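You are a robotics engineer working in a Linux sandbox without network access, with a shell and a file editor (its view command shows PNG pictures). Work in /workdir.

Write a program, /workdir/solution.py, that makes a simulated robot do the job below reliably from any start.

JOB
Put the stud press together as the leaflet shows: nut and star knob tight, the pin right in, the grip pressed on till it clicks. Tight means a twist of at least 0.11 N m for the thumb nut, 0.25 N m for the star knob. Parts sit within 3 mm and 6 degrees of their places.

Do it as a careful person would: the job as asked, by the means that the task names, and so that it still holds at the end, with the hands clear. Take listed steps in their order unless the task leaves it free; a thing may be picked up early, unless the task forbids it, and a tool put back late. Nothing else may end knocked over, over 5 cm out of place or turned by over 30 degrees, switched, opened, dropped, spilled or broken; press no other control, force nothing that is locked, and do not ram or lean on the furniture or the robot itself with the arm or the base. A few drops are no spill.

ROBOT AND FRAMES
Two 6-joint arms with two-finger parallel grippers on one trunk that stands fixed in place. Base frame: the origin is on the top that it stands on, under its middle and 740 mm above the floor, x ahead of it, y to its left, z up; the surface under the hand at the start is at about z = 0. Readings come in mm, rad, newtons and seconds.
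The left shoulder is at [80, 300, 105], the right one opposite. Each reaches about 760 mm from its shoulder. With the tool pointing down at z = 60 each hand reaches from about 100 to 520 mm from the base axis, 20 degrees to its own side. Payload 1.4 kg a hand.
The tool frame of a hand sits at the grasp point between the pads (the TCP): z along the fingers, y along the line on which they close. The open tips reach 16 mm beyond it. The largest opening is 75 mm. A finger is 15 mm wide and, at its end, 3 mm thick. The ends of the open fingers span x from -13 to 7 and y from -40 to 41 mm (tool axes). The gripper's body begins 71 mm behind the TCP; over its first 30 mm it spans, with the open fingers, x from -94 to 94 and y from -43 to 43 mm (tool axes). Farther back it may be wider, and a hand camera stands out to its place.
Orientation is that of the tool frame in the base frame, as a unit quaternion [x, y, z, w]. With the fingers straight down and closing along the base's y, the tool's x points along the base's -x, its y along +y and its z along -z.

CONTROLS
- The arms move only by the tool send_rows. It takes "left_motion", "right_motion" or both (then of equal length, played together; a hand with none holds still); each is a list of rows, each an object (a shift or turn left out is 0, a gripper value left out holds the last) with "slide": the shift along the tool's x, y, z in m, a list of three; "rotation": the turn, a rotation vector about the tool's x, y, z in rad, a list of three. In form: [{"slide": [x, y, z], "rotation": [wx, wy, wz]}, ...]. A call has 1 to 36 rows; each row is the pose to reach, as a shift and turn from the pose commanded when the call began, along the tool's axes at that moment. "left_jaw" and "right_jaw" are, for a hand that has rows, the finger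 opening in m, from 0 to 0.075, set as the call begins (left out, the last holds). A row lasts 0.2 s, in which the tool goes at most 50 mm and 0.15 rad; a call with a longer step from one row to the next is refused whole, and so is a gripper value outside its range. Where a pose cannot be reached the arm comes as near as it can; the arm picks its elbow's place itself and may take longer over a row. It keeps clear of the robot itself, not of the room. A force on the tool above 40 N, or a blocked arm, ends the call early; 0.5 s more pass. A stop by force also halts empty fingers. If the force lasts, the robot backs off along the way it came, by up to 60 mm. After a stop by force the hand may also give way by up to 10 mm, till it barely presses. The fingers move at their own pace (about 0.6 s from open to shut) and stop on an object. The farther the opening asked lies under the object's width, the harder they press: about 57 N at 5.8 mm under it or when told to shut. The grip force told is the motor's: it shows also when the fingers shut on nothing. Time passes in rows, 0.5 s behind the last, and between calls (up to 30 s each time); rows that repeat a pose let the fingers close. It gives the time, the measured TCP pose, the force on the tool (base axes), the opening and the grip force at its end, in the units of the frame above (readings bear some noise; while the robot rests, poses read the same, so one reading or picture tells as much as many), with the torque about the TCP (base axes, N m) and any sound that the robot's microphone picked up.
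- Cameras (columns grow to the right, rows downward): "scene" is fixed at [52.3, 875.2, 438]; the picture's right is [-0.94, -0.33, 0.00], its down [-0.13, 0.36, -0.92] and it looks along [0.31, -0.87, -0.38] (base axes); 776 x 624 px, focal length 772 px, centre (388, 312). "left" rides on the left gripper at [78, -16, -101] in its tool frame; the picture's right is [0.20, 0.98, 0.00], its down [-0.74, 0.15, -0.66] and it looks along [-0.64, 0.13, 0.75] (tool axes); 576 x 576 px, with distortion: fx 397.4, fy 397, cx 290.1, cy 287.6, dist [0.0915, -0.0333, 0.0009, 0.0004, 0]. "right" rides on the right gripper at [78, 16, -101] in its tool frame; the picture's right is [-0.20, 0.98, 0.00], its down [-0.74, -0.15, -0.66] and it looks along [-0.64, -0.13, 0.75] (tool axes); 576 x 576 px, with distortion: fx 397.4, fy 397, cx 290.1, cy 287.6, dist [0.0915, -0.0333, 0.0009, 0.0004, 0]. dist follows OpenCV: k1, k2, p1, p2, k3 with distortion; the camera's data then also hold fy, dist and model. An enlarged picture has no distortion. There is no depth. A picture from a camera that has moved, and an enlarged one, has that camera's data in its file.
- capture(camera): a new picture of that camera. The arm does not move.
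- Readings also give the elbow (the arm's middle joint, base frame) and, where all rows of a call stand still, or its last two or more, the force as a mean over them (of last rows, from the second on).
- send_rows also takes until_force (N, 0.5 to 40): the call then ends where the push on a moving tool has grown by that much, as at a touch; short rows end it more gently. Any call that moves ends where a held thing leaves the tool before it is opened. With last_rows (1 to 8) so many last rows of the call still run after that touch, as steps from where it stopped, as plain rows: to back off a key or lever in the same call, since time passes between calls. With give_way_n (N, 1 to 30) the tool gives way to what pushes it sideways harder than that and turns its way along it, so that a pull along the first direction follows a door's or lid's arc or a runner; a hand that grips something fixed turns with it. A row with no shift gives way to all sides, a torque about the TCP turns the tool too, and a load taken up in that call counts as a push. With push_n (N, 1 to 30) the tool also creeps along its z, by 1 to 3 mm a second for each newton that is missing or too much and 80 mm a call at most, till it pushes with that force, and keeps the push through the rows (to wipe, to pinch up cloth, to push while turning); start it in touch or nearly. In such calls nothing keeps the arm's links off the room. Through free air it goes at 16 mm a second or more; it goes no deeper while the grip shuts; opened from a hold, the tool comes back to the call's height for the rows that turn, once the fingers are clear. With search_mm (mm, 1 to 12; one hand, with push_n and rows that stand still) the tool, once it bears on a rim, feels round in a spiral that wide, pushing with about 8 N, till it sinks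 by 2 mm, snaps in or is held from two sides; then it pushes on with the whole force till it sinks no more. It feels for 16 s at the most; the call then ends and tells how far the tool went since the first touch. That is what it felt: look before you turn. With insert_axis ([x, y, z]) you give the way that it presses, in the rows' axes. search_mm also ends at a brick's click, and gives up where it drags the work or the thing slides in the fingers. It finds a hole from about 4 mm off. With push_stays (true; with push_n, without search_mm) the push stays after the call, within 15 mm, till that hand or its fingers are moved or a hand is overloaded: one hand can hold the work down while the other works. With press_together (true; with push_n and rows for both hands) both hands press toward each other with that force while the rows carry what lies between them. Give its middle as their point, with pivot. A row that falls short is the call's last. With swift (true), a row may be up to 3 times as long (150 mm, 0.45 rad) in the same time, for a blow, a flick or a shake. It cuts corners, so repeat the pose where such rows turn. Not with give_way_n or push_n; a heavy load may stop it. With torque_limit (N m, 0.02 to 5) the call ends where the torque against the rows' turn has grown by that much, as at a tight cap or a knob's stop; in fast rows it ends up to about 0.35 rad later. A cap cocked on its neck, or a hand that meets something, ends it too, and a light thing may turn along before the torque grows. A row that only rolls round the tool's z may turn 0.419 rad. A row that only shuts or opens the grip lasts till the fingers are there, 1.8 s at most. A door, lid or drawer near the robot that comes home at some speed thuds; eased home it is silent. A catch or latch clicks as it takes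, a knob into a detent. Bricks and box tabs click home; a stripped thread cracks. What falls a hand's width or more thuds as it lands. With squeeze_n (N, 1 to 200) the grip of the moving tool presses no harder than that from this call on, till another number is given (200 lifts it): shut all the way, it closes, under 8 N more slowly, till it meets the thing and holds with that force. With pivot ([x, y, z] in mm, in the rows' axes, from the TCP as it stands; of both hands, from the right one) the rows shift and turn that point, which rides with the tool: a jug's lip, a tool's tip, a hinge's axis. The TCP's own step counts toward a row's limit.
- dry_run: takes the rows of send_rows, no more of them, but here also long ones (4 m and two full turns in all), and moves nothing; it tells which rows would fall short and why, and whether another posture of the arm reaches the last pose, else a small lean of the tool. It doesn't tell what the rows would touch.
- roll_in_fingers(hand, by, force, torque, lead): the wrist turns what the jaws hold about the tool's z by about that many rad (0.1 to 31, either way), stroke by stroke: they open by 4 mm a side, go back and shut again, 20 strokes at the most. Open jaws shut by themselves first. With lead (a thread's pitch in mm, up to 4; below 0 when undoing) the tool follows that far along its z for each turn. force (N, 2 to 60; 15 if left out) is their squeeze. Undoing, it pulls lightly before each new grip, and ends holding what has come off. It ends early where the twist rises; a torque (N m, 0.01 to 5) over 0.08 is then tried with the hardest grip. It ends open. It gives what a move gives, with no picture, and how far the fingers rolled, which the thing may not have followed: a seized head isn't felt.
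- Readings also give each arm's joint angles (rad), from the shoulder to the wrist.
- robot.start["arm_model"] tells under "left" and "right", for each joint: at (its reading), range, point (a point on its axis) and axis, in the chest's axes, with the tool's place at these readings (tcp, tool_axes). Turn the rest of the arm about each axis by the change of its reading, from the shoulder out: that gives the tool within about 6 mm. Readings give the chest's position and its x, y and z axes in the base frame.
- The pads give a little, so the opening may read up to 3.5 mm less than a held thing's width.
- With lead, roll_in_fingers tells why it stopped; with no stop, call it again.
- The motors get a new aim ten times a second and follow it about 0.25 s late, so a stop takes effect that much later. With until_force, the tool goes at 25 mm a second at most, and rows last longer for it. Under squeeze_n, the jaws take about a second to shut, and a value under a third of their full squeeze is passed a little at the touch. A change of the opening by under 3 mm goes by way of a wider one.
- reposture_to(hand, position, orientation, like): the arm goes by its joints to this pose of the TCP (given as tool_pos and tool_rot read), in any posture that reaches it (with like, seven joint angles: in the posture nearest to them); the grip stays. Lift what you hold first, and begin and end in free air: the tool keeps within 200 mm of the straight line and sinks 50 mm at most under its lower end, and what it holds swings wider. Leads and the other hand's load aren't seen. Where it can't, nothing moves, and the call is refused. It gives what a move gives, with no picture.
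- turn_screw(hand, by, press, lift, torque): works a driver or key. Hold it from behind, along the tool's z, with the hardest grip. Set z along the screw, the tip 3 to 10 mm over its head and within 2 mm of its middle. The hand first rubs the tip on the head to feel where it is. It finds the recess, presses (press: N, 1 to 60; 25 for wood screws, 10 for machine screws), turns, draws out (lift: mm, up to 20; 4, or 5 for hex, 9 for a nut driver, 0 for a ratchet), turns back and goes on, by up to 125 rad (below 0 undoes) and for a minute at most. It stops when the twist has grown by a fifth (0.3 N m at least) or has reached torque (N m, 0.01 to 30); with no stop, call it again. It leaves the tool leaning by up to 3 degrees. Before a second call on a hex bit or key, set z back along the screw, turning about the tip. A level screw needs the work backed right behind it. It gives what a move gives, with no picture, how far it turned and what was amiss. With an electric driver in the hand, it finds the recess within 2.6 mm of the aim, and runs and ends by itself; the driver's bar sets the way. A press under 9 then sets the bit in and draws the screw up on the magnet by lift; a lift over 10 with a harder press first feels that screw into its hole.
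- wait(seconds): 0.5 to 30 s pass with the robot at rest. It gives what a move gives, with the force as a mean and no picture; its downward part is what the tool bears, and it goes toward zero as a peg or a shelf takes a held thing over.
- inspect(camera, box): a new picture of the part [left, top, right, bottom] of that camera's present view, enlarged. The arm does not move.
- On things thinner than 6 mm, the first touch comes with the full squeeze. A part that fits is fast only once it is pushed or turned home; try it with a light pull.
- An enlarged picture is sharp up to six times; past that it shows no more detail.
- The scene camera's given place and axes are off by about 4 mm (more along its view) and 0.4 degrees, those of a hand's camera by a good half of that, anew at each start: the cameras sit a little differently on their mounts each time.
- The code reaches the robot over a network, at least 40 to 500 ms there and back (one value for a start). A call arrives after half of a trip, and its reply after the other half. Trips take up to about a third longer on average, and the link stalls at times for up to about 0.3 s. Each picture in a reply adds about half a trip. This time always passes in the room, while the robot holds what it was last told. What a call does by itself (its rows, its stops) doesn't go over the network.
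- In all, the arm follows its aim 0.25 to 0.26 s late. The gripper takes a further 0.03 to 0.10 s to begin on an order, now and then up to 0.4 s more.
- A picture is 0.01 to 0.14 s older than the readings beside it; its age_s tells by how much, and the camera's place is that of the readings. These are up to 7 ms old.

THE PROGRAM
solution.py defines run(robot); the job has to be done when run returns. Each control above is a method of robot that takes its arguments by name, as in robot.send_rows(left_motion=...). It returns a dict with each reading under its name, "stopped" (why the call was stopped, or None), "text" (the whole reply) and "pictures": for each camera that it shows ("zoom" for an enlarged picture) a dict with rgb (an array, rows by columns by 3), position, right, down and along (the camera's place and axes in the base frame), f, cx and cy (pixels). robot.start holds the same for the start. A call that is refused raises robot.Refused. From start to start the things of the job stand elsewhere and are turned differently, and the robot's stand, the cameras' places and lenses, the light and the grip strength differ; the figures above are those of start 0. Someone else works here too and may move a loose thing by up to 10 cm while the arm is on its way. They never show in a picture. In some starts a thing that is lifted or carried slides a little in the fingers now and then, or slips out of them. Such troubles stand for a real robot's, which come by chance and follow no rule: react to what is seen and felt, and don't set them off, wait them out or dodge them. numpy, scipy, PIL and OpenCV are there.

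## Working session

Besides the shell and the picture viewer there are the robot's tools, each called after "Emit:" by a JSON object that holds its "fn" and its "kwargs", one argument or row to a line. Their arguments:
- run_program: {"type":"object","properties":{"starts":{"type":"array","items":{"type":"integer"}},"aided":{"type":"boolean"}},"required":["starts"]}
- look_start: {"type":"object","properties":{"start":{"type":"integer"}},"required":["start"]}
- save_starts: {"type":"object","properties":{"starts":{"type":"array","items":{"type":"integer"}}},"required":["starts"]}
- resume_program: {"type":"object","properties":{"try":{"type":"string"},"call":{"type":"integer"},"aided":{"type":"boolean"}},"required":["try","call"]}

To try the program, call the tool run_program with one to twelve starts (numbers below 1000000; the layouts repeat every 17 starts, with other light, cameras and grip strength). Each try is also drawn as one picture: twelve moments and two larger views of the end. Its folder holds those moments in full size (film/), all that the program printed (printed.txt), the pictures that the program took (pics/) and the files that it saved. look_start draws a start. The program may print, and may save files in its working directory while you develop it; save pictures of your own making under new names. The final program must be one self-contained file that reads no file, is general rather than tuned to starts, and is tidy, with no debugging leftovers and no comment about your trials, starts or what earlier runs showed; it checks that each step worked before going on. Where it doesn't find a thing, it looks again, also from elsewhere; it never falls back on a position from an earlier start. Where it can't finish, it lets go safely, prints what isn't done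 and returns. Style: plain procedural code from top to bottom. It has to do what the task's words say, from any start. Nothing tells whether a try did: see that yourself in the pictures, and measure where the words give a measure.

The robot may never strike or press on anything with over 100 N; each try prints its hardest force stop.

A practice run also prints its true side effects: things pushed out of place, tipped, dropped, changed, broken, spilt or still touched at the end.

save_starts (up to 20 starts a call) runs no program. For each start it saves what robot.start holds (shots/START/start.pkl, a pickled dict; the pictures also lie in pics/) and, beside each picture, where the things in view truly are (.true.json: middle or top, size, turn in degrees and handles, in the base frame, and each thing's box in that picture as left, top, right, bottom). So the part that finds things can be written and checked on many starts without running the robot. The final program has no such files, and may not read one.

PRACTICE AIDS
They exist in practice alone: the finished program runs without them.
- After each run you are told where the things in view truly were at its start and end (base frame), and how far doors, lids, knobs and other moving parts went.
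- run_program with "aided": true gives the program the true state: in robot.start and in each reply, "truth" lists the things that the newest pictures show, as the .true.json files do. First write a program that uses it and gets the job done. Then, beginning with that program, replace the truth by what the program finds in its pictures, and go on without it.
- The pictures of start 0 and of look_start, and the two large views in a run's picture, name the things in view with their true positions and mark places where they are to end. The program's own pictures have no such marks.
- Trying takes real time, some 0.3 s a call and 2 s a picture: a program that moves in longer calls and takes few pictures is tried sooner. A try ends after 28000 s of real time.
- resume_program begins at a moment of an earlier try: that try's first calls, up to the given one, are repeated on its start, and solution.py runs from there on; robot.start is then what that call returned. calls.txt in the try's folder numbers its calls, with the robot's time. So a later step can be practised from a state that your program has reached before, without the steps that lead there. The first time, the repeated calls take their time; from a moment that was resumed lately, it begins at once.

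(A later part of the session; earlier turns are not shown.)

```bash
cd /workdir && cat w/L w/J w/ed.py; for r in 51 53 55 58 59 60; do echo == $r; grep -n "TROUBLE\|STOP" runs/020_start$r/log.txt | cut -c1-170; done
```

```text
#!/bin/bash
# L run from-pattern to-pattern : log excerpt
sed -n "/$2/,/$3/p" /workdir/runs/$1*/log.txt | grep -v -e ' pic ' ${X:+-e "$X"} | tr -s ' ' | sed 's/\[ /[/g; s/ \]/]/g' | cut -c1-${W:-150}
#!/usr/bin/env python3
"""J cols size run:n[,n..] ... : montage of pictures of several runs (n may be a glob part like close_nut = last such)"""
import cv2,numpy as np,sys,glob
cols,s=int(sys.argv[1]),int(sys.argv[2]); t=[]
for a in sys.argv[3:]:
    run,ns=a.split(':')
    for n in ns.split(','):
        f=sorted(glob.glob(f'/workdir/runs/{run}/'+(f'{int(n):03d}_*.jpg' if n.isdigit() else f'*{n}*.jpg')))[-1]; im=cv2.imread(f)
        for x in range(0,im.shape[1],576):
            p=cv2.resize(im[:,x:x+576],(s,s),interpolation=cv2.INTER_AREA); cv2.putText(p,run[-2:]+' '+f.split('/')[-1][:-4],(2,14),0,.5,(255,255,0),2); t.append(p)
cols=min(cols,len(t))
while len(t)%cols: t.append(t[0]*0)
cv2.imwrite('/workdir/w/m.png',np.vstack([np.hstack(t[i:i+cols]) for i in range(0,len(t),cols)]))
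import glob
def sub(n,a,b):
    f=glob.glob(f'/workdir/src/{n:02d}_*.py')[0]
    s=open(f).read(); assert s.count(a)==1,(f,a,s.count(a)); open(f,'w').write(s.replace(a,b))
def func(n,name,text):
    """replace a top-level function (or append it)"""
    import re
    f=glob.glob(f'/workdir/src/{n:02d}_*.py')[0]; s=open(f).read()
    m=re.search(r'^def '+name+r'\(.*?(?=\n\n\n\S|\Z)',s,re.S|re.M); text=text.strip('\n')
    if m is None: s=s.rstrip('\n')+'\n\n\n'+text
    elif text: s=s[:m.start()]+text+s[m.end():]
    else: s=s[:m.start()].rstrip('\n')+s[m.end():]
    open(f,'w').write(s.rstrip('\n')+'\n')
== 51
151:[563] STOP left stopped in row 8 (left hand): the torque grew by the amount asked; the commanded pose is now the measured one [-1.6  0.6 -1.4] 
201:[741] STOP left stopped in row 5 (left hand): the torque grew by the amount asked; the commanded pose is now the measured one [-0.2  1.6 -0.9] 
292:[891] STOP left stopped in row 6 (left hand): the torque grew by the amount asked; the commanded pose is now the measured one [ 0.  -0.5 -0.4] 
332:[1015] STOP left stopped in row 16 (left hand): the torque grew by the amount asked; the commanded pose is now the measured one [ 1.7 -1.4  0.8] 
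334:[1019] STOP left stopped in row 4 (left hand): the torque grew by the amount asked; the commanded pose is now the measured one [-0.7 -1.   0. ] 
768:[1977] TROUBLE the grip would not go in
890:[2242] TROUBLE the grip would not go in
== 53
224:[742] STOP left stopped in row 7 (left hand): the torque grew by the amount asked; the commanded pose is now the measured one [-1.3  2.  -0.4] 
234:[768] STOP left stopped in row 4 (left hand): the torque grew by the amount asked; the commanded pose is now the measured one [-0.7  2.6 -0.4] 
397:[1089] STOP left stopped in row 13 (left hand): the torque grew by the amount asked; the commanded pose is now the measured one [ 1.7 -0.1  0.9] 
399:[1093] STOP left stopped in row 4 (left hand): the torque grew by the amount asked; the commanded pose is now the measured one [-0.2  3.2 -0.5] 
428:[1142] TROUBLE the fingers missed the spring
== 55
210:[776] STOP left stopped in row 5 (left hand): the torque grew by the amount asked; the commanded pose is now the measured one [-0.2  1.6 -2. ] 
212:[781] STOP left stopped in row 5 (left hand): the torque grew by the amount asked; the commanded pose is now the measured one [-1.   1.7 -1.2] 
237:[845] STOP right stopped in row 21 (right hand): the held thing left the tool; the commanded pose is now the measured one [1.07 0.2  0.22] 
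238:[845] TROUBLE the head slipped out of the fingers
367:[1225] STOP left stopped in row 16 (left hand): the torque grew by the amount asked; the commanded pose is now the measured one [2.6 0.4 2.2] 
373:[1234] STOP left stopped in row 4 (left hand): the torque grew by the amount asked; the commanded pose is now the measured one [-0.2 -0.6  0.2] 
714:[1999] TROUBLE the pin would not go in
836:[2304] TROUBLE the pin would not go in
== 58
213:[759] STOP right stopped in row 11 (right hand): the torque grew by the amount asked; the commanded pose is now the measured one [-0.5 -1.2  1.1] 
223:[789] STOP right stopped in row 4 (right hand): the torque grew by the amount asked; the commanded pose is now the measured one [ 0.7 -0.1  0.7] 
365:[1058] STOP left stopped in row 6 (left hand): the torque grew by the amount asked; the commanded pose is now the measured one [ 0.6  0.3 -0.1] 
367:[1063] STOP left stopped in row 4 (left hand): the torque grew by the amount asked; the commanded pose is now the measured one [-1.2  0.9  0.2] 
487:[1375] STOP left None [-0.6  0.8 -1.3] ]
492:[1375] TROUBLE the left arm fell short: it can go no farther
== 59
109:[487] STOP left stopped in row 15 (left hand): the held thing left the tool; the commanded pose is now the measured one [-0.4 -0.3  0.8] 
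110:[487] TROUBLE the nut slipped out of the fingers
247:[1007] STOP left stopped in row 8 (left hand): the torque grew by the amount asked; the commanded pose is now the measured one [ 0.6  1.  -0.3] 
249:[1011] STOP left stopped in row 4 (left hand): the torque grew by the amount asked; the commanded pose is now the measured one [-0.8  0.9  0.4] 
392:[1454] STOP left stopped in row 7 (left hand): the torque grew by the amount asked; the commanded pose is now the measured one [ 0.3  1.3 -0.3] 
394:[1459] STOP left stopped in row 4 (left hand): the torque grew by the amount asked; the commanded pose is now the measured one [-0.5 -0.3 -0.1] 
721:[2117] TROUBLE the grip is not where it was put
== 60
195:[763] STOP right stopped in row 7 (right hand): the torque grew by the amount asked; the commanded pose is now the measured one [-0.7 -0.2  0.8] 
197:[768] STOP right stopped in row 4 (right hand): the torque grew by the amount asked; the commanded pose is now the measured one [-1.6 -0.9  0.4] 
338:[1050] STOP left stopped in row 13 (left hand): the torque grew by the amount asked; the commanded pose is now the measured one [0.  0.2 0.6] 
340:[1054] STOP left stopped in row 4 (left hand): the torque grew by the amount asked; the commanded pose is now the measured one [ 0.2  2.3 -1.2] 
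```

```bash
cd /workdir && X='settle\|anchor\|grasp' W=130 w/L 020_start55 'hover lever' 'pin in' | head -150
```

```text
[1526] hover lever left match 0.35 250.17 [-0.78 -1.94 0. 0. -0. 0.21]
[1530] shut 17.60 of 17.19 49.80 [0.18 -0.76 0.74 -0.17 -0.26 0.15]
[1536] plan lever 6.27 hand_over left 0
[1558] hover lever right match 0.73 279.81 [0.29 -1.09 -0.29 0.65 -0.95 0.11]
[1563] shut 7.60 of 8.00 50.40 [-0.33 0.56 1.32 0.39 -0.22 -0.17]
[1570] plan lever -0.85 None right 0
[1572] SNAP got lever call 814 t 2346.50 cpu 257.87
[1574] plan pin 2.08 pick_up left 0
[1586] hover pin left match 0.80 139.53 [4.87 -0.92 0.01 -0. 0. 0.09]
[1590] shut 13.50 of 15 49.90 [-0.08 0.27 -1.15 0.22 -0.02 -0.02]
[1596] plan pin 0.74 None left 0
[1596] plan lever 0.55 None right 0
[1597] SNAP held lever call 828 t 2382.70 cpu 261.21
[1620] SNAP hover lever call 838 t 2410.20 cpu 263.85
[1625] line [0.99 -1.89 -0.37 -0.25 -0.1 -0.21]
[1632] line [0.36 -0.6 -0.56 -0.21 0.23 0.23]
[1639] feed 0 22.20 [3.06 0.1 22.2 0.39 -0.59 -0.24] [1.73 0.47 0.84]
[1650] feed 0 17.84 [-0.27 1.7 17.83 0.02 0.02 -0.12] [0.92 0.78 -0.1]
[1656] feed 0 7.88 [-0.29 0.67 7.87 -0.27 -0.52 0.05] [1.39 0.65 0.28]
[1664] feed 0 1.02 [-0.55 0.29 1.02 0.1 -0.83 0.23] [0.87 0.82 0.21]
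[1673] feed 0 -1.14 [-0.81 0.14 -1.14 0.03 -0.69 0.36] [-0.93 -0.21 0.24]
[1681] line [0.88 -0.19 0.05 -0.2 0.08 -0.11]
[1691] line [0.11 0.31 0.77 0.12 0.03 0.01]
[1698] line [0.69 0.24 -0.8 0.02 0.15 -0.05]
[1708] line [0.11 0.1 -0.8 -0.07 0.24 -0.16]
[1718] line [0.17 0.27 -1.2 -0.09 0.32 0.03]
[1728] line [-0.18 -1.3 -7.73 -0.83 0.99 -0.26]
[1737] line [-0.13 -2.51 -8.01 -1. 0.4 -0.3]
[1739] SNAP before pin call 881 t 2503.50 cpu 289.34
[1741] plan pin 1.44 None left 0
[1743] SNAP held pin call 882 t 2506.20 cpu 290.58
[1758] SNAP hover pin call 888 t 2520.50 cpu 291.64
[1766] line [1.76 -2.08 -2.34 0.17 0.15 -0.14]
[1774] line [0.16 -0.44 0.72 -0.08 -0.19 -0.29]
[1782] line [-0.56 0.31 -0.32 -0.11 0.08 0.]
[1786] feed 0 26.26 [-26.26 0.56 -0.23 0.06 -0.03 -0.23] [-0.92 -0.08 -0.24]
[1787] feed 0 20.82 [-20.81 0.23 -0.25 0.1 -0.05 -0.29] [-6.08 2.25 1.73]
[1789] feed 0 18.73 [-18.73 0.98 -0.47 -0.06 0.31 -0.52] [-14.76 7.08 1.71]
[1797] feed 0 18.98 [-18.98 0.51 -0.37 0.18 -0.07 -0.55] [-9.65 4.52 0.93]
[1804] feed 1.50 19.01 [-19.01 0.61 -0.42 0.51 0.03 -0.54] [-12.69 3.83 3.05]
[1812] feed 3 18.37 [-18.37 1.13 -0.62 0.4 -0.03 -0.2] [-11.88 3.93 1.97]
[1814] feed 6 19.12 [-19.11 1.08 -0.86 0.47 0.09 -0.57] [-16.37 5.36 2.25]
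[1815] feed 9 18.81 [-18.8 1.62 -0.89 0.54 0.05 -0.39] [-17.09 5.32 2.54]
[1817] feed 13 18.28 [-18.28 2.46 -0.92 0.58 -0.13 -0.15] [-20.47 4.89 0.86]
[1825] line [0.55 -0.94 -0.32 0.09 0.9 -1.05]
[1833] line [0.04 -0.44 -0.73 -0.12 -0.24 -0.02]
[1841] line [-0.7 0.03 -0.18 0.17 0.15 -0.16]
[1845] feed 0 19.13 [-19.13 1.24 -0.25 0.09 0.11 -0.28] [-11.5 5.66 1.61]
[1853] feed 0 20.14 [-20.14 0.2 -0.58 0.61 0.43 -0.94] [-8.6 5.63 1.69]
[1861] feed 1.50 19.54 [-19.54 1.01 -0.83 0.23 -0.04 -0.77] [-7.65 4.92 0.36]
[1867] line [0.85 -0.34 0.22 0.07 0.62 -0.51]
[1875] line [-0.27 -0.44 0.3 -0.32 -0.22 0.02]
[1880] feed 0 18.99 [-18.99 1.29 0.11 0.21 0.04 -0.26] [-12.12 5.09 2.89]
[1887] feed 0 19.42 [-19.42 0.57 -0.3 0.28 0.14 -0.5] [-10.12 7.66 1.32]
[1895] feed 1.50 18.87 [-18.86 1.32 -0.49 0.42 -0.23 -0.33] [-10.81 4.04 1.3]
[1902] line [0.11 -0.53 -0.87 0.21 0.83 -1.04]
[1911] line [-0.55 -0.13 0.19 -0.35 -0.08 0.04]
[1915] feed 0 18.82 [-18.81 1. -0.45 -0.15 0.15 -0.12] [-12.75 6.54 2.18]
[1922] feed 0 19.69 [-19.68 0.28 -0.62 0.48 0.61 -0.96] [-8.71 4.3 3.06]
[1929] feed 1.50 18.51 [-18.51 1.38 -0.73 0.51 0.36 -0.37] [-10.56 4.68 3.46]
[1937] line [-0.84 -0.61 -0.37 0.01 0.85 -1.05]
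[1945] line [-0.5 -0.36 0.02 0.04 0.01 -0.45]
[1950] feed 0 18.86 [-18.86 1.65 -0.07 -0.25 0.21 -0.1] [-10.96 4.73 2.36]
[1957] feed 0 19.82 [-19.82 0.76 -0.3 0.23 0.61 -0.97] [-8.03 5.24 1.32]
[1964] feed 1.50 19.53 [-19.53 1.2 -0.43 0.29 0.49 -0.6] [-6.75 3.19 2.12]
[1972] line [7.8 5.13 1.49 -0.01 -0.66 1.15]
[1981] line [-1.46 -0.44 0.11 -0.12 0.21 0.19]
[1985] feed 0 19.72 [-19.72 0.77 -0.24 -0.4 0.54 -0.87] [-14.19 5.94 2.33]
[1992] feed 0 19.00 [-19. 1.35 -0.4 0.66 0.26 -0.48] [-12.28 4.7 3.02]
[1999] feed 1.50 18.72 [-18.72 1.21 -0.98 0.33 0.25 -0.72] [-13.22 5.58 2.45]
[1999] TROUBLE the pin would not go in
[2004] SNAP before pin call 957 t 2743.60 cpu 316.13
[2006] plan pin 1.78 None left 0
[2008] SNAP held pin call 958 t 2746.30 cpu 317.41
[2017] SNAP hover pin call 963 t 2754.10 cpu 318.19
[2025] line [2.4 -2.13 -0.2 -0.06 -0.46 1.08]
[2033] line [0.47 -1.36 0.77 -0.18 0.12 -0.31]
[2042] line [0.52 0.27 1.67 -0.1 -0.09 0.2]
[2051] line [0.13 0.29 -0.84 0.22 0.08 0.09]
[2058] line [-0.5 -0.32 0.45 -0.26 -0.06 -0.32]
[2062] feed 0 29.44 [-29.44 -3.2 0.57 -0.29 0.11 -1.34] [-3.32 0.71 0.24]
[2069] feed 0 29.57 [-29.58 -5.25 0.85 -0.35 0.18 -1.67] [-2.84 -0.43 0.84]
[2076] feed 1.50 28.34 [-28.34 -3.75 -0.8 -0.34 -0.09 -1.7] [-4.83 0.9 -1.27]
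[2083] line [-0.16 0.12 0.74 -0.1 -0.13 0.]
[2092] line [0.58 0.12 -1.97 0.56 0.14 0.39]
[2100] line [-0.77 0.93 0.06 0.01 0.02 0.04]
[2108] line [-0.45 -1.58 0.89 -0.29 0.13 -0.61]
[2116] line [0.42 0.07 -0.56 0.08 -0.1 0.31]
[2121] feed 0 25.28 [-25.28 0.07 -0.31 0.04 0.08 -0.25] [-0.78 0.81 -0.66]
[2123] feed 0 20.49 [-20.49 -0.08 -0.36 0.13 0.13 -0.44] [-6.8 4.05 1.69]
[2124] feed 0 18.89 [-18.89 0.73 -0.58 -0.09 0.4 -0.69] [-15.33 8.41 2.28]
[2136] feed 0 19.13 [-19.13 0.34 -0.11 0.21 -0.02 -0.5] [-9.73 5.3 1.88]
[2154] feed 1.50 18.78 [-18.77 0.56 -0.36 0.04 0.05 -0.86] [-11.82 6.18 1.56]
[2161] feed 3 18.45 [-18.45 0.92 -0.47 0.03 0.19 -0.4] [-13.36 5.88 1.94]
[2163] feed 6 19.10 [-19.1 0.42 -0.94 -0.04 0.28 -0.95] [-16.54 6.24 1.34]
[2164] feed 9 17.76 [-17.75 1.92 -1.07 0.4 0.1 -0.21] [-18.34 7. 1.05]
[2166] feed 13 17.76 [-17.75 2.13 -0.88 0.53 -0.05 -0.29] [-22.76 6.04 -0.08]
[2175] line [1.36 -0.4 -0.74 0.02 0.61 -1.38]
[2182] line [-0.75 0.28 -0.35 -0.04 0.13 0.32]
[2187] feed 0 18.73 [-18.73 0.56 -1.28 0.03 0.29 -0.72] [-14.93 8.84 0.84]
[2194] feed 0 18.81 [-18.81 0.02 -0.59 0.29 0.07 -0.64] [-10.91 6.95 1.13]
[2201] feed 1.50 18.73 [-18.72 0.03 -0.75 0.11 0.09 -0.85] [-10.05 7.37 0.18]
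[2209] line [1.79 -0.53 -0.06 0.11 0.73 -1.53]
[2217] line [-0.48 -0.35 0.06 0.15 -0.05 -0.04]
[2222] feed 0 18.94 [-18.94 0.25 -0.95 0.3 0.22 -0.74] [-14.35 8.29 2.37]
[2229] feed 0 18.93 [-18.93 -0.26 -1.16 0.14 -0. -1.07] [-9.94 7.92 1.19]
[2236] feed 1.50 19.31 [-19.31 -0.23 -0.38 0.39 0.52 -0.84] [-14.1 6.85 2.91]
[2244] line [-0.59 -0.01 -0.62 -0.22 0.69 -0.94]
[2252] line [-0.02 -0.26 0.12 0.17 -0.02 -0.56]
[2256] feed 0 18.96 [-18.96 0.72 -0.4 -0.06 0.21 -0.59] [-12.29 7.13 1.07]
[2263] feed 0 19.09 [-19.09 0.5 -0.13 -0.12 0.19 -0.86] [-9.73 6.35 0.45]
[2270] feed 1.50 18.80 [-18.8 0.61 -0.27 0.08 0.09 -0.89] [-10.37 5.87 1.18]
[2278] line [0.91 -0.32 -0.76 -0.04 0.63 -0.7]
[2286] line [-0.65 -0.35 0.04 0.19 -0.23 0.08]
[2290] feed 0 19.51 [-19.51 -0.36 -1.77 -0.22 0.81 -0.86] [-13.42 8.94 0.65]
[2297] feed 0 19.12 [-19.12 0.16 -0.38 0.01 0.3 -0.62] [-7.99 6.72 0.63]
[2304] feed 1.50 19.56 [-19.56 -0.15 -0.3 0.35 0.52 -0.55] [-9.26 4.36 0.79]
[2304] TROUBLE the pin would not go in
[2346] SNAP before lever call 1066 t 3061.60 cpu 353.98
[2358] close pin 2 match 0.31 0.00 [-24.28 -11.21 12.78 93.53 -7.72 140.07] [166.39 190.76 14.58]
[2464] hunt pin (0.8, 169, 185, 7, 0.1) (0.8, 169, 185, 7, 0.1) (0.8, 169, 185, 7, 0.1)
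[2495] hunt lever (0.77, 325, -358, 10, 1.0) (0.76, 326, -359, 10, 1.0) (0.75, 325, -358, 10, 1.0)
[2519] close pin 2 match 0.68 0.00 [-0.46 0.3 0.23 -0. 0. 0.72] [190.88 203.67 3.92]
[2528] reserve [inf, 1.6, 2.4, 3.3, inf, 4.0, 4.5, 4.6, 4.0]
[2537] close lever 2 match 0.36 0.00 [0.41 0.21 0.26 0.03 0.03 0.35] [366.05 -415.39 17.61]
[2668] hunt lever (0.78, 326, -358, 11, -1.0) (0.77, 326, -359, 11, -1.0) (0.76, 326, -358, 11, -1.0)
[2682] close lever 2 match 0.39 0.00 [0.84 0.47 -0.63 5.7 -6.73 0.93] [366.55 -415.12 16.93]
[2737] hunt lever (0.72, 326, -358, 10, 1.0) (0.7, 326, -358, 11, -1.0) (0.7, 326, -358, 11, -1.0)
[2738] hunt grip (1.09, 263, -117, 22, 0.0) (1.06, 263, -118, 23, 0.0)
[2752] close lever 2 match 0.38 0.00 [2.46 1.82 0.2 3.76 -4.3 2.05] [368.29 -413.68 18.]
[2804] hunt lever (0.7, 326, -358, 11, -1.0) (0.7, 326, -358, 11, -1.0) (0.68, 326, -359, 11, -1.0)
[2805] hunt grip (1.09, 263, -117, 22, 0.0) (1.06, 263, -118, 23, 0.0)
[2818] close lever 2 match 0.40 0.00 [1.85 1.21 -0.82 -0.02 -0.01 0.96] [367.57 -414.39 16.72]
[2945] hunt lever (0.64, 326, -358, 10, 1.0) (0.64, 326, -358, 10, 1.0) (0.62, 326, -359, 10, 1.0)
[2946] hunt grip (1.09, 263, -117, 22, 0.0) (1.06, 263, -118, 23, 0.0)
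[2960] close lever 2 match 0.62 0.00 [1.07 1.19 2.77 7.11 -10.02 1.17] [366.89 -414.31 20.6]
[2960] plan lever 2.21 pick_up right 0
[2964] hover lever right match 0.67 359.98 [0.89 0.82 -0. 0. 0. 0.4]
[2967] shut 7.60 of 8.00 49.70 [0.06 -0.19 -0.39 0.21 0.06 0.01]
[2971] plan lever 0.07 None right 0
[2972] SNAP got lever call 1267 t 3746.80 cpu 722.99
[2973] plan pin 3.42 pick_up left 0
[2981] hover pin left match 0.93 137.81 [0.43 -0.94 0. 0. -0. -0.84]
[2986] shut 13.70 of 15 50.50 [0.36 0.39 0.57 -0.02 -0.16 -0.23]
[2990] plan pin 0.67 None left 0
[2990] plan lever 0.77 None right 0
[2992] SNAP held lever call 1279 t 3777.20 cpu 725.41
[3010] SNAP hover lever call 1286 t 3798.90 cpu 726.99
[3015] line [-0.05 0.02 1.64 0.62 -0.37 -0.03]
[3023] line [1.19 0.93 -0.38 0.05 0.01 -0.28]
```

```bash
cd /workdir && awk -F'[][]' '$2>=1700 && $2<=1740' runs/020_start55/log.txt | tr -s ' ' | cut -c1-160
```

```text
[1704] anchor right 0.89 222.55 [ 0.36 -0.11 -1.23]
[1705] anchor left 0.86 426.61 [ 0.06 0.15 -0.17]
[1708] grasp lever 2 match 0.84 [ 0.52 -0.6 -0.26 0.03 -0.02 -0.08] gap 7.60
[1708] pic 96
[1708] line [ 0.11 0.1 -0.8 -0.07 0.24 -0.16]
[1715] anchor right 0.88 222.57 [ 0.28 -0.12 -1.45]
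[1717] anchor left 0.86 425.99 [ 0.04 0.02 -0.04]
[1718] grasp lever 2 match 0.84 [-0.2 -0.05 -0.08 0.03 0.01 -0.08] gap 7.60
[1718] pic 97
[1718] line [ 0.17 0.27 -1.2 -0.09 0.32 0.03]
[1726] anchor right 0.89 209.54 [ 0.65 -0.17 -1.87]
[1727] anchor left 0.88 325.51 [-0.02 -0.21 -0.16]
[1728] grasp lever 2 match 0.85 [-0.34 0.39 -0.16 0.01 0.02 -0.07] gap 7.60
[1728] pic 98
[1728] line [-0.18 -1.3 -7.73 -0.83 0.99 -0.26]
[1735] anchor right 0.90 204.77 [-0.11 -0.07 -2.07]
[1736] anchor left 0.87 318.55 [ 0.01 -0.18 -0.25]
[1737] grasp lever 2 match 0.87 [-0.03 -0.72 -0.37 -0. -0.03 0.02] gap 7.60
[1737] pic 99
[1737] line [-0.13 -2.51 -8.01 -1. 0.4 -0.3 ]
[1739] SNAP before pin call 881 t 2503.50 cpu 289.34
```

```bash
cd /workdir && w/J 4 420 020_start55:97,99 && sed -n 1,153p src/06_parts.py
```

```text
# ---------------------------------------------------------------- the hands, the press and its parts
# The press's frame: on the bench under the column, x toward the die, z up.

BED, SHOULDER, HEAD_HEIGHT, COLLAR = 24.0, 105.0, 40.0, 118.3
STUD_X, PIVOT_X, BORE_X, PIVOT_Z = 43.2, 52.2, 88.0, 83.2


def hand_shapes():
    """A finger with its pad in the plane y = 0, the gripper's body, and the camera on its stalk in its own frame."""
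    tip = box((-3, 6), (0, 2.5), [16])
    knuckle = box((-26, 6.5), (0, 5.5), [-8])
    root = np.r_[box((-62, 7.5), (0, 19), [-41]), box((-62, 7.5), (0, 27), (-58, -64))]
    finger = [np.r_[tip, knuckle], np.r_[knuckle, root], box((-94, -62), (0, 27), (-64, -46))]
    body = [box((-94, 8), (-43, 43), (-84, -60)), lathe([(29, -84), (29, -197)], (-44, 0)),
            box((-94, -70), (-15, 15), (-110, -84))]
    camera = [box((-11, 11), (-11, 11), (-24, -2)), np.r_[box((-4, 4), [0], (-17, -9)), box((-4, 4), [85], (52, 64))]]

    def slack(centres):
        return np.minimum(1.2 + 0.085 * (16 - centres[:, 2]), 8.0)

    return {"finger": new_shape(finger, slack=slack),
            "thumb": new_shape([piece * [1, -1, 1] for piece in finger], slack=slack),
            "palm": new_shape(body, spacing=4.0, slack=slack),
            "camera": new_shape(camera, spacing=4.0, slack=lambda centres: np.full(len(centres), 7.0))}


def star_lobes():
    lobe = np.r_[[(0, 0), (10.35, -7.52)], arc((15.4, 0), 4.5, -68, 68, 8), [(10.35, 7.52)]]
    return [apply(turn(Z, 72 * DEG * k), prism(lobe, 13.2, 24.5)) for k in range(5)]


def coil():
    """The spring's wire: points along its middle line, and its radius."""
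    heights = np.interp(np.linspace(0, 6, 217), [0, 1, 5, 6], [1.1, 3.3, 22.7, 24.9])
    points = np.c_[arc((0, 0), 8.2, 0, 6 * 360, 216), heights]
    return Record(edges=edge_points(points[:-1], points[1:], points, points, 2.0), radius=1.07)


def press_shapes():
    bed = np.r_[arc((-28, 28), 12, 87, 180, 8), arc((-28, -28), 12, 180, 273, 8),
                arc((94, -3.1), 30.2, -87, 0, 9), arc((94, 3.1), 30.2, 0, 87, 9)]
    beam = np.r_[arc((-15.6, 12), 6, 90, 180, 5), arc((-15.6, -12), 6, 180, 270, 5), arc((BORE_X, 0), 18, -90, 90, 16)]
    cheek = np.r_[[(PIVOT_X - 15.7, 39.2), (PIVOT_X + 15.7, 39.2)], arc((PIVOT_X, PIVOT_Z), 12.6, 0, 180, 16)]
    bar = np.r_[arc((0, 0), 10.8, 90, 270, 16), [(112.3, -6.8), (112.3, 7.0)]]
    square = 10.8 * np.array([(1, 1), (1, -1), (-1, -1), (-1, 1)])
    return {
        "base": new_shape(
            [prism(bed, 0, 23.3), box((-16.3, 16.3), (-15.7, 15.7), (23.3, 103.8)),
             box((-9.8, 9.8), (-9.8, 9.8), (103.8, 143.2)), lathe([(3.9, 143.2), (3.9, 153.8), (2.9, 154.8)]),
             lathe([(2.9, 23.3), (2.9, 36.2), (2.1, 37)], (STUD_X, 0)),
             box((-60, -40), (-11.8, 11.8), (0, 6.2)), box((122, 143.8), (-11.8, 11.8), (0, 6.2)),
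             box((28, 57), (13.7, 15.7), (23.3, 25.9)), box((28, 57), (-15.7, -13.7), (23.3, 25.9))],
            [rim(arc((BORE_X, 0), 5.5), 23.4, 1)], 2.5),
        "die": new_shape([lathe([(4.3, 0), (5, 0.8), (5, 10)]), lathe([(10, 10), (10, 20.9), (8.8, 22)])],
                         [rim(arc((0, 0), 6.5), 22, 1)]),
        "guide": new_shape([box((-17.8, 18.2), (-12.9, 12.9), (0, 3.8)), box((18.2, 21.9), (-25.9, 25.9), (0, 20))],
                           [rim(arc((0, 0), 3.7), 3.8, 1), rim(arc((0, 0), 3.7), 0, -1)]),
        "nut": new_shape([lathe([(5.9, 0), (5.9, 14)]), lathe([(10.2, 14), (10.2, 24)])],
                         [rim(arc((0, 0), 3), 24, 1), rim(arc((0, 0), 3), 0, -1)]),
        "head": new_shape(
            [prism(beam, 0.4, 39.2), prism(cheek, 4.8, 12.3, 1), prism(cheek, -12.3, -4.8, 1)],
            [rim(outline, level, facing) for level, facing in ((0.3, -1), (39.7, 1))
             for outline in (arc((BORE_X, 0), 6.6), square)]
            + [rim(arc((PIVOT_X, PIVOT_Z), 4.4), 12.3 * side, side, 1) for side in (1, -1)], 2.0),
        "knob": new_shape([lathe([(12.9, 0), (12.9, 8)]), lathe([(9, 8), (9, 13.2)])] + star_lobes()),
        "spring": new_shape([lathe([(9.2, 0.4), (9.2, 25.6)])],
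                            [rim(arc((0, 0), 7.3), 25.6, 1), rim(arc((0, 0), 7.3), 0.4, -1)], wire=coil()),
        "ram": new_shape([lathe([(5, 0), (5.95, 1), (5.95, 100)]), lathe([(11.4, 100), (11.4, 107), (10.5, 108)])]),
        "lever": new_shape(
            [prism(bar, -3.8, 3.8, 1), prism([(21.5, -9), (32, -15.6), (39.8, -15.6), (51.6, -8.7)], -3.8, 3.8, 1),
             lathe([(8.9, 112.3), (8.9, COLLAR)], axis=0), lathe([(5.95, COLLAR), (5.95, 158), (4.5, 160)], axis=0)],
            [rim(arc((0, 0), 4.4), 3.8 * side, side, 1) for side in (1, -1)], 2.0),
        "pin": new_shape([lathe([(2.1, 0), (3.95, 3.2), (3.95, 30)]), lathe([(7.5, 30), (7.5, 42), (6.5, 43)])]),
        "grip": new_shape([lathe([(10.7, 0), (10.7, 75), (8.5, 79), (5, 80)])], [rim(arc((0, 0), 6.2), 0, -1)]),
        "block": new_shape([box((-68, 68), (-25, 25), (0, 35.8))], spacing=3.0),
        "rest": new_shape([box((-24, 24), (-8.5, 3), (0, 4))]
                          + [box((24 * side, 40 * side), ys, zs) for side in (1, -1)
                             for ys, zs in (((-45, 46), (0, 11.7)), ((15.5, 18.5), (11.7, 16.5)), ((44, 47), (11.7, 16.5)))],
                          spacing=2.5),
    }


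UNSEEN, BENCH, GREY, RED, WOOD, BRASS, BLUE = range(7)
ROUND = 24

# Each thing's colour, how many turns about its z leave it the same, and how high its holder may lift it.
THINGS = {"base": (RED, 1, 0), "head": (RED, 1, 0), "block": (WOOD, 2, 0), "rest": (WOOD, 1, 0),
          "lever": (GREY, 1, 9), "grip": (GREY, ROUND, 11.5), "ram": (GREY, ROUND, 4), "knob": (GREY, 5, 0),
          "guide": (GREY, 1, 0), "spring": (BLUE, ROUND, 0), "nut": (BRASS, ROUND, 0), "die": (BRASS, ROUND, 26),
          "pin": (BRASS, ROUND, 6)}

WEIGHTS = {"head": 4.7, "lever": 1.7, "ram": 1.0, "guide": 0.6, "spring": 0.05}

# Where a part may be pinched: the point between the pads, the line on which they close, its width there, a cost.
PINCHES = {
    "die": [((0, 0, 17), X, 20, 0), ((0, 0, 4.5), X, 10, 3)],
    "guide": [((20, 0, 13), X, 4, 0), ((20, 0, 12), Y, 52, 0.6)],
    "nut": [((0, 0, 20), X, 20.4, 0), ((0, 0, 5.5), X, 12, 3)],
    "head": [((50, 0, 72), Y, 24.6, 0), ((47, 0, 24), Y, 36, 0.5), ((20, 0, 20), Z, 40, 2)],
    "knob": [((1.4, 0, 19), X, 37, 0), ((0, 0, 4), X, 26, 3)],
    "spring": [((0, 0, 16), X, 18.4, 0)],
    "ram": [((0, 0, 104), X, 22.8, 0), ((0, 0, 60), X, 12, 0)],
    "lever": [((x, 0, 0), Y, 8, abs(x - 68) / 35) for x in (25, 65, 85, 105)]
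             + [((x, 0, 0), Z, 21.6 - x / 14.5, abs(x - 70) / 40) for x in (64, 76, 100)],
    "pin": [((0, 0, 37.5), X, 15, 0), ((0, 0, 40), X, 15, 0.6), ((0, 0, 14), X, 8, 1)],
    "grip": [((0, 0, z), X, 21.4, abs(z - 44) / 40) for z in (18, 40, 48, 62)],
}

# Where on the pad, in the tool's frame, a pinch may lie; near the tip it holds less steadily.
PAD_SPOTS = [((0, 0, 10.5), 0.7), ((-3, 0, 4.5), 0.2), ((-7, 0, -2), 0.0)]


def upright(down):
    """The turn that brings a direction to point straight down."""
    axis = np.cross(down, -Z)
    return pose(axes=rot(unit(axis if norm(axis) > 1e-6 else X) * angle_between(down, -Z)))


def resting_poses(shape, symmetry):
    """The ways in which a shape can lie on a level surface, its middle over the origin."""
    planes, found = new_solid(shape.corners).planes, []
    for *down, offset in planes[np.argsort(planes[:, 2])]:
        down = np.array(down)
        height = -offset - down @ shape.middle
        steady = np.max(planes[:, :3] @ (shape.middle + height * down) + planes[:, 3]) < 0.002
        alike = apply(turn(Z, np.arange(symmetry) * 2 * np.pi / symmetry), down)
        if steady and all(angle_between(alike, -place[2, :3]).min() > 12 * DEG for place in found):
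            found.append(pose(Z * height) @ upright(down) @ pose(-shape.middle))
    return found


def possible_grasps(shapes, name):
    """All the ways to hold a part: its poses in the tool's frame, with the width between the pads and a cost."""
    found = []
    for point, closing, width, cost in PINCHES.get(name, []):
        for spot, extra in PAD_SPOTS:
            for side in (1,) if THINGS[name][1] == ROUND else (1, -1):
                for angle in np.arange(0, 360, 15) * DEG:
                    grasp = pose(spot) @ turn(Y, angle) @ turn(X, np.pi / 2) @ upright(side * closing) @ pose(-np.array(point))
                    points = apply(grasp, shapes[name].skin[::3])
                    if (distance_to(shapes["palm"].solids, points, 6.0).min() > 5 and distance_to(
                            shapes["finger"].solids, np.c_[points[:, 0], abs(points[:, 1]) - width / 2 - 1, points[:, 2]], 1.0).min() > 0):
                        found.append((grasp, width, cost + extra))
    return Record(**{key: np.array([row[k] for row in found]) for k, key in enumerate(("poses", "widths", "costs"))})


def new_thing(shapes, name):
    shape, (colour, symmetry, lift) = shapes[name], THINGS[name]
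    rests = resting_poses(shape, symmetry)
    return Record(name=name, shape=shape, colour=colour, lift=lift, weight=WEIGHTS.get(name, 0.3),
                  turns=turn(Z, np.arange(symmetry) * 2 * np.pi / symmetry), grasps=possible_grasps(shapes, name),
                  rests=rests[:1] if name in ("base", "block", "rest") else rests, pairs=None,
                  pose=None, not_at=[], spin=np.eye(4), match=0.7, checked=False, handled=False, fitted=False, failures=0)
```

View /workdir/w/m.png

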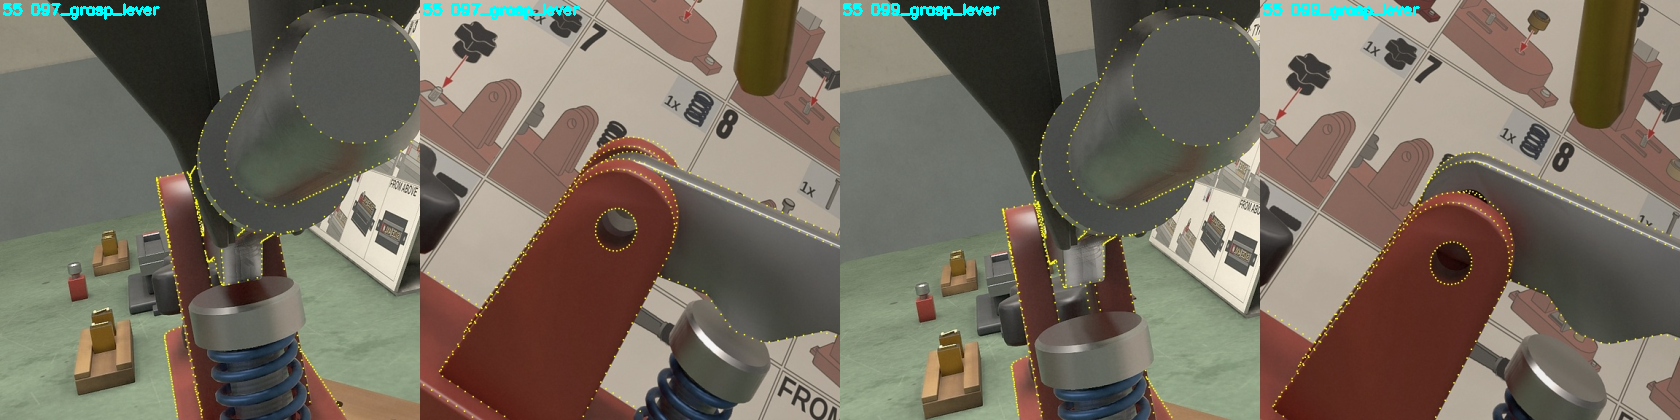

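```bash
cd /workdir && cat src/07*; cat w/off.py
```

```text
# ---------------------------------------------------------------- fitting shapes to pictures

def shading(view):
    """The picture in a form in which steps of brightness and of colour count alike, in thousandths."""
    if view.shades is None:
        logs = 1000 * np.log(cv2.GaussianBlur(view.rgb.astype(np.float32), (0, 0), 0.9) + 14)
        view.shades = (logs + 0.8 * (logs - logs.mean(axis=2, keepdims=True))).astype(np.int16)
    return view.shades


def unblocked(view, points, screens, border=3):
    """Which points lie in the picture and behind none of the screens, given as (shape, pose)."""
    eye, pixels = view.pose[:3, 3], project(view, points)
    free = ((points - eye) @ view.pose[:3, 2] > 20) & (pixels > border).all(axis=1)
    free &= (pixels < np.array(view.rgb.shape[1::-1]) - 1 - border).all(axis=1)
    ways = unit(points - eye)
    for shape, place in screens:
        near = free & (norm(np.cross(apply(place, shape.bounds.mean(axis=0)) - eye, ways)) < shape.radius)
        if near.any():
            back = inverse(place)
            free[near] = ~hidden(shape.solids, apply(back, eye), apply(back, points[near]))
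    return free


def wire_edges(wire, eye):
    """Rows of edge points on both sides of a coiled wire, but for those that the wire itself hides."""
    side = wire.radius * unit(np.cross(wire.edges[:, 3:6], eye - wire.edges[:, :3]))
    rows = np.r_[wire.edges, wire.edges] + np.pad(np.r_[side, -side], ((0, 0), (0, 10)))
    ways, middles = rows[:, :3] - eye, wire.edges[:, :3] - eye
    crossed = cdist(unit(ways), unit(middles)) * norm(middles) < 1.05 * wire.radius
    return rows[~(crossed & (norm(middles) < norm(ways)[:, None] - 1.5)).any(axis=1)]


def seen_edges(view, shape, place, screens):
    """The rows of the shape's edge points that the view shows, and which of them are on its outline."""
    eye = apply(inverse(place), view.pose[:3, 3])
    if shape.wire and view.focal[0] > 3 * norm(eye):
        edges = wire_edges(shape.wire, eye)
        edges = edges[unblocked(view, apply(place, edges[:, :3]), screens)]
        return edges, np.ones(len(edges), bool)
    toward = eye - shape.edges[:, :3]
    one, two = [np.sum(toward * shape.edges[:, k:k + 3], axis=1) > 0 for k in (6, 9)]
    rows = np.flatnonzero((one != two) | (one & shape.sharp))
    rows = rows[unblocked(view, apply(place, shape.edges[rows, :3]), [(shape, place), *screens])]
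    return shape.edges[rows], (one != two)[rows]


def edge_scan(view, shape, place, screens, reach):
    """How strongly the picture changes across each of the shape's edges, up to so many mm to either side."""
    edges, outline = seen_edges(view, shape, place, screens)
    if len(edges) < 8:
        return None
    points = apply(place, edges[:, :3])
    pixels = project(view, points)
    along = project(view, points + 0.1 * edges[:, 3:6] @ place[:3, :3].T) - pixels
    scale = view.focal[0] / np.median(norm(points - view.pose[:3, 3]))
    weight = edges[:, 12] * norm(along) / (0.1 * scale) * np.where(outline, 1.0, 0.6)
    along = unit(along)
    across = along[:, ::-1] * [-1, 1]
    stride = max(1.0, reach * scale / 25)
    offsets = stride * np.arange(-int(reach * scale / stride) - 4, int(reach * scale / stride) + 5)
    shades = shading(view) if stride < 1.5 else cv2.GaussianBlur(shading(view), (0, 0), 0.6 * stride)
    spots = pixels[:, None] + across[:, None] * offsets[:, None]
    limit = np.array(view.rgb.shape[1::-1]) - 1
    strips = np.array([sample(shades, np.clip(spots + side * stride * along[:, None], 0, limit))
                       for side in (-3, -1.5, 0, 1.5, 3)], np.float32) / 1000
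    mean = strips.mean(axis=0)
    change = norm(mean[:, 2:] - mean[:, :-2]) - 0.35 * norm(strips[3] - strips[1])[:, 1:-1]
    change = np.maximum(change, 0)
    before, middle, after = change[:, :-2], change[:, 1:-1], change[:, 2:]
    peak = (middle >= before) & (middle > after)
    offsets = offsets[2:-2] + stride * np.where(peak, 0.5 * (before - after) / np.minimum(before + after - 2 * middle, -1e-6), 0)
    floor = 0.035 + 2 * np.percentile(change, 35)
    strength = peak * middle ** 3 / (middle ** 3 + floor ** 3) * (0.6 + 0.4 * np.minimum(middle / 0.4, 1))
    return Record(view=view, points=edges[:, :3], pixels=pixels, across=across, offsets=offsets / scale,
                  strength=strength, weight=weight, scale=scale, outline=outline)


def edge_travel(scan, places):
    """How many mm each scanned point has gone across its edge when the shape takes these poses."""
    return np.sum((project(scan.view, apply(places, scan.points)) - scan.pixels) * scan.across, axis=-1) / scan.scale


def fit_shape(shape, place, sights, spread, reaches=(4.0, 1.5, 0.8), prior=None):
    """Moves a shape till its edges lie on those in the pictures.

    sights are (view, screens); spread's columns are the steps (see nudged) by which the pose may well be off from
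    the prior one.
    """
    prior = place if prior is None else prior
    state = np.linalg.lstsq(spread, difference(place, prior), rcond=None)[0]
    for reach in reaches:
        scans = [scan for view, screens in sights if (scan := edge_scan(view, shape, place, screens, reach))]
        for width in reach * np.array([0.7, 0.6, 0.5, 0.4, 0.32, 0.25]):
            trials = nudged(prior, (state + np.r_[[0 * state], 1e-3 * np.eye(len(state))]) @ spread.T)
            stiffness, pull = np.eye(len(state)), -state
            for scan in scans:
                travel = edge_travel(scan, trials)
                slopes, misses = (travel[1:] - travel[0]) * 1e3, scan.offsets - travel[0][:, None]
                blur = max(width, 0.9 / scan.scale)
                odds = scan.strength * np.exp(-0.5 * (misses / blur) ** 2)
                total = odds.sum(axis=1)
                weight = scan.weight * total / (total + 0.15) / (blur ** 2 + 0.05)
                stiffness = stiffness + (slopes * weight) @ slopes.T
                pull = pull + (slopes * weight) @ ((odds * misses).sum(axis=1) / (total + 1e-9))
            state = state + np.linalg.solve(stiffness, pull)
        place = nudged(prior, spread @ state)
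    return place


def edge_match(shape, place, sights):
    """The share of the shape's visible edges that the pictures bear out, and their length in mm."""
    borne, length = 0.0, 1e-6
    for view, screens in sights:
        if scan := edge_scan(view, shape, place, screens, 1.5):
            near = scan.strength * np.exp(-0.5 * (scan.offsets / max(0.45, 1.0 / scan.scale)) ** 2)
            borne, length = borne + near.max(axis=1) @ scan.weight, length + scan.weight.sum()
    return borne / length, length


def loose(shift, twist, lift=None, tilt=None):
    """A spread: mm in the level, degrees about the vertical, mm up and degrees of tilt."""
    lift, tilt = shift if lift is None else lift, twist if tilt is None else tilt
    return np.diag([shift, shift, lift, tilt * DEG, tilt * DEG, twist * DEG])


def slid(thing, place):
    """The poses to try for a thing: a long one's long edges fit however far it is slid along them."""
    size = np.ptp(thing.shape.bounds, axis=0)
    shifts = [0, -6, 6, -12, 12] if size.max() > 2.8 * np.median(size) else [0]
    return list(place @ pose(np.outer(shifts, np.eye(3)[size.argmax()])))


def refit(thing, sights, spread):
    """Fits a thing near its pose; from farther starts too, if it matches worse than it used to. Gives match and pose."""
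    best, starts = (0.0, thing.pose), [thing.pose, *slid(thing, thing.pose)]
    for attempt in range(-len(starts), 20):
        start = starts[attempt] if attempt < 0 else nudged(
            thing.pose, spread @ RANDOM.normal(size=spread.shape[1]) * (attempt + 1) ** 0.5 * 0.6)
        reaches = (4.0, 2.0, 1.0, 0.6) if -len(starts) < attempt < 0 or attempt % 2 else (1.5, 1.0, 0.6)
        place = fit_shape(thing.shape, start, sights, spread, reaches, thing.pose)
        match = edge_match(thing.shape, place, sights)[0]
        if match > best[0] + 0.01 + 0.003 * norm((place - best[1])[:3, 3]):
            best = (match, place)
        if attempt >= -1 and best[0] > (0.87 if attempt < 7 else 0.72) * thing.match:
            break
    return best


def spun(thing, place):
    """The poses to try for a thing whose turn about its own axis shows but is not known."""
    angles = np.arange(8) * 45 if thing.shape.wire else np.arange(4) * 18 if thing.name == "knob" else np.zeros(1)
    return list(place @ turn(Z, angles * DEG))
from s1 import *
import os
def shapes():
    f='/workdir/w/SH.pkl'
    if os.path.getmtime(f)<max(os.path.getmtime(x) for x in glob.glob('/workdir/src/0[56]*')): pickle.dump({**hand_shapes(),**press_shapes()},open(f,'wb'))
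    return pickle.load(open(f,'rb'))
SH=shapes()
def pic(run,n):
    name,before,place,vs=pickle.load(open(glob.glob(f'/workdir/runs/{run}*/{n:03d}.pkl')[0],'rb'))
    for v in vs: v.rgb=cv2.imdecode(v.rgb,1); v.screens=[(SH[a],b) for a,b in v.screens]
    return name,before,place,[(v,v.screens) for v in vs]
```

```bash
cd /workdir && X='settle\|anchor\|grasp' W=130 w/L 020_start51 'before grip' 'TROUBLE' | head -90
```

```text
[1691] SNAP before grip call 819 t 2176.30 cpu 315.57
[1706] again lever 0.57 [-0.27 -2.64 2.12 1.54 -4.34 -3.55]
[1720] close grip 2 match 0.68 0.00 [12.75 -75.31 1.05 -0. 0.02 179.73] [302.4 -202.36 23.22]
[1731] plan grip 2.88 pick_up right 0
[1738] hover grip right match 0.68 203.87 [-0.19 0.35 -0. 0. 0. 0.1]
[1742] shut 20.90 of 21.40 57.50 [0.26 0.32 0.94 0.22 0.05 -0.08]
[1746] plan grip 1.19 None right 0
[1747] SNAP held grip call 844 t 2250.90 cpu 331.51
[1766] SNAP hover grip call 852 t 2273.60 cpu 335.16
[1771] lever 0.71 [2.45 2.3 -5.12 0.78 0.91 2.65]
[1774] line [11.51 0.81 -3.64 1.23 0.51 2.32]
[1780] lever 0.75 [-0.35 0.23 0.53 0.45 0.93 0.1]
[1783] line [0.67 -0.16 -1.65 0.14 0.98 0.02]
[1788] lever 0.80 [-0.33 0.1 0.84 0.38 0.79 -0.]
[1789] line [-0.11 1.25 -0.08 0.4 0.7 -0.08]
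[1793] feed 0 42.57 [-0.18 -42. 7.11 -0.96 -0.61 -0.87] [0.33 -3.5 -1.17]
[1800] feed 0 42.37 [-1.73 -41.59 8.2 -0.93 -1.04 -0.7] [-0.51 -1.29 -0.77]
[1808] feed 1.50 42.02 [1.32 -41.29 8.42 -0.68 -0.74 -1.17] [0.35 -0.74 1.33]
[1814] lever 0.81 [-0.44 0.66 0.69 0.24 0.65 1.]
[1815] line [2.21 -0.7 -0. 0.01 0.5 1.09]
[1820] lever 0.84 [0.01 0.31 0.51 0.29 0.47 0.01]
[1822] line [0.38 0.95 0.82 0.77 0.63 -0.08]
[1827] lever 0.88 [-0.16 0.07 0.33 0.16 0.36 0.04]
[1829] line [0.45 -0.41 -0.52 0.18 0.62 -0.23]
[1832] feed 0 43.14 [1.24 -42.53 7.51 -0.65 -0.6 -1.03] [0.2 -3.68 -0.75]
[1839] feed 0 42.66 [-0.1 -41.81 9.16 -0.96 -0.9 -0.78] [-0.54 -1.42 0.17]
[1847] feed 1.50 42.65 [1.87 -42.05 7.42 -1.05 -0.4 -0.99] [-0.38 -1.64 1.9]
[1852] lever 0.88 [-0.31 0.04 0.17 0.05 0.27 0.59]
[1853] line [1.25 0.33 -0.46 -0.21 0.35 0.53]
[1859] lever 0.85 [-0.03 0.2 0.44 0.24 0.22 0.04]
[1860] line [0.05 -0.17 0.4 0.12 0.04 -0.1]
[1863] feed 0 43.51 [1.71 -42.95 7.1 -0.76 -0.23 -0.87] [0.11 -3.18 -0.86]
[1870] feed 0 43.53 [2.38 -42.8 8.41 -0.44 -0.48 -0.96] [0.83 -0.49 0.91]
[1878] feed 1.50 42.92 [1.63 -42.13 8.82 -0.69 -0.39 -1.] [0.18 -2.36 0.79]
[1883] lever 0.84 [-0.09 0.18 0.55 0.25 0.16 -0.01]
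[1884] line [-0.47 -0.72 -1.1 0.26 0.08 0.04]
[1890] lever 0.86 [-0.03 -0.01 -0.08 0.02 0.12 0.02]
[1891] line [0.34 0.33 0.31 0.1 0.03 -0.14]
[1895] feed 0 43.05 [0.2 -42.7 5.48 -1.05 -0.31 -0.8] [0.15 -1.65 0.]
[1902] feed 0 43.60 [1.54 -43.14 6.36 -0.54 -0.58 -0.88] [0.3 -0.59 -0.62]
[1909] feed 1.50 41.49 [-1.32 -41.06 6.08 -0.46 -0.49 -0.33] [-0.56 -3. -0.23]
[1914] lever 0.88 [-0.28 -0.06 -0.07 -0.13 0.1 -0.06]
[1915] line [0.01 1.82 0.64 -0.17 0.32 -0.18]
[1920] lever 0.87 [0.01 0.1 -0.05 0.02 0.09 0.]
[1921] line [-0.24 -0.26 1.15 0.26 -0.28 0.2]
[1926] lever 0.86 [0.02 0.08 0.06 0.1 0.07 0.01]
[1927] line [0.13 -0.17 -0.3 -0.07 0.08 -0.01]
[1931] feed 0 43.20 [1.05 -42.67 6.89 -1.17 -0.72 -1.07] [0.09 -3.54 -1.36]
[1938] feed 0 43.76 [1.76 -42.95 9.06 -1.02 -0.64 -1.18] [0.31 -1.21 0.77]
[1945] feed 1.50 41.99 [-0.42 -41.2 8.9 -0.94 -0.81 -0.45] [-0.55 -2.5 -0.06]
[1951] lever 0.87 [-0.09 0.22 0.36 0.05 0.05 -0.01]
[1952] line [-0.6 -0.33 0.28 0.14 -0.01 0.1]
[1958] lever 0.86 [0.01 -0.07 0.08 0.08 0.04 0.]
[1959] line [0.08 0.05 -0.48 0.1 -0.04 -0.13]
[1962] feed 0 43.39 [1.44 -42.93 6.4 -0.86 -0.65 -1.15] [0.01 -3.3 -1.16]
[1969] feed 0 42.85 [0.12 -42.28 7.3 -0.92 -0.89 -0.67] [-0.04 -1.04 -0.43]
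[1977] feed 1.50 43.02 [1.29 -42.34 8.06 -0.77 -0.75 -0.82] [0.11 -1.84 0.88]
[1977] TROUBLE the grip would not go in
[1981] SNAP before grip call 918 t 2476.20 cpu 363.65
[2000] again lever 0.78 [-0.07 1.11 1.13 3.36 -0.62 0.69]
[2007] plan grip 1.95 None right 0
[2011] SNAP held grip call 926 t 2507.60 cpu 370.95
[2026] SNAP hover grip call 934 t 2527.20 cpu 372.15
[2030] lever 0.70 [0.13 -0.59 -2.04 -0.02 0.01 0.37]
[2031] line [0.76 0.28 1.56 0.69 -0. 0.26]
[2036] lever 0.70 [-0.12 -0.02 -0.01 -0.06 -0.1 0.09]
[2037] line [0.55 -0.11 0.04 -0. -0.21 -0.1]
[2040] feed 0 43.19 [1.24 -42.48 7.94 -0.08 -0.37 -1.23] [0. -3.18 -0.62]
[2047] feed 0 43.26 [2.2 -42.41 8.81 -0.01 -0.51 -1.18] [0.75 -0.98 -0.26]
[2054] feed 1.50 42.12 [2.16 -41.3 8.56 -0.16 -0.46 -0.99] [0.66 -2.22 1.04]
[2059] lever 0.70 [-0.33 0.17 -0.32 -0.07 -0.07 0.16]
[2061] line [-0.04 0.12 -0.2 0.05 -0.12 0.34]
[2065] lever 0.70 [0.15 -0.04 -0.17 -0.12 -0.06 0.]
[2067] line [0.08 -0.1 -0.21 -0.25 -0.12 -0.27]
[2070] feed 0 43.25 [0.87 -42.59 7.57 -0.32 -0.92 -1.61] [0.17 -3.34 -1.18]
[2077] feed 0 43.62 [1.36 -42.84 8.41 -0.12 -0.96 -1.47] [0.23 -0.93 -0.01]
[2085] feed 1.50 42.59 [2.2 -41.83 8.06 -0.06 -0.56 -1.04] [0.64 -2.04 -0.12]
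[2089] lever 0.69 [-0.15 0.14 0.03 0.06 -0.07 0.13]
[2091] line [0.24 0.62 0.05 0.13 0.11 0.]
[2096] lever 0.70 [0.58 0.19 -0.05 -0.06 0.01 -0.19]
[2097] line [-0.06 -0.39 -0.13 -0.23 -0.03 0.13]
[2101] feed 0 43.41 [1.59 -42.77 7.44 -0.45 -0.34 -1.62] [0.05 -3.03 -0.35]
[2108] feed 0 43.60 [2.24 -42.72 9.02 -0.39 -0.38 -1.57] [0.65 0.61 0.46]
[2115] feed 1.50 41.08 [-0.51 -40.23 8.76 0.15 -0.59 -0.73] [-0.44 -2.99 -0.92]
[2121] lever 0.74 [-0.55 0.18 0.01 -0.03 -0.07 -0.27]
[2122] line [-1.72 -0.12 -0.26 -0.35 -0.13 -0.31]
[2127] lever 0.71 [0.03 0.1 -0.06 -0.05 -0.09 0.01]
[2128] line [-0.05 -0.22 -0.4 0.18 -0.07 0.16]
[2136] feed 0 43.52 [0.8 -43.01 6.59 -0.77 -0.46 -1.49] [-0.26 -3.11 -1.17]
[2154] feed 0 42.99 [-0.73 -42.25 8.16 -0.47 -0.73 -1.13] [-0.34 -2.02 -1.32]
```

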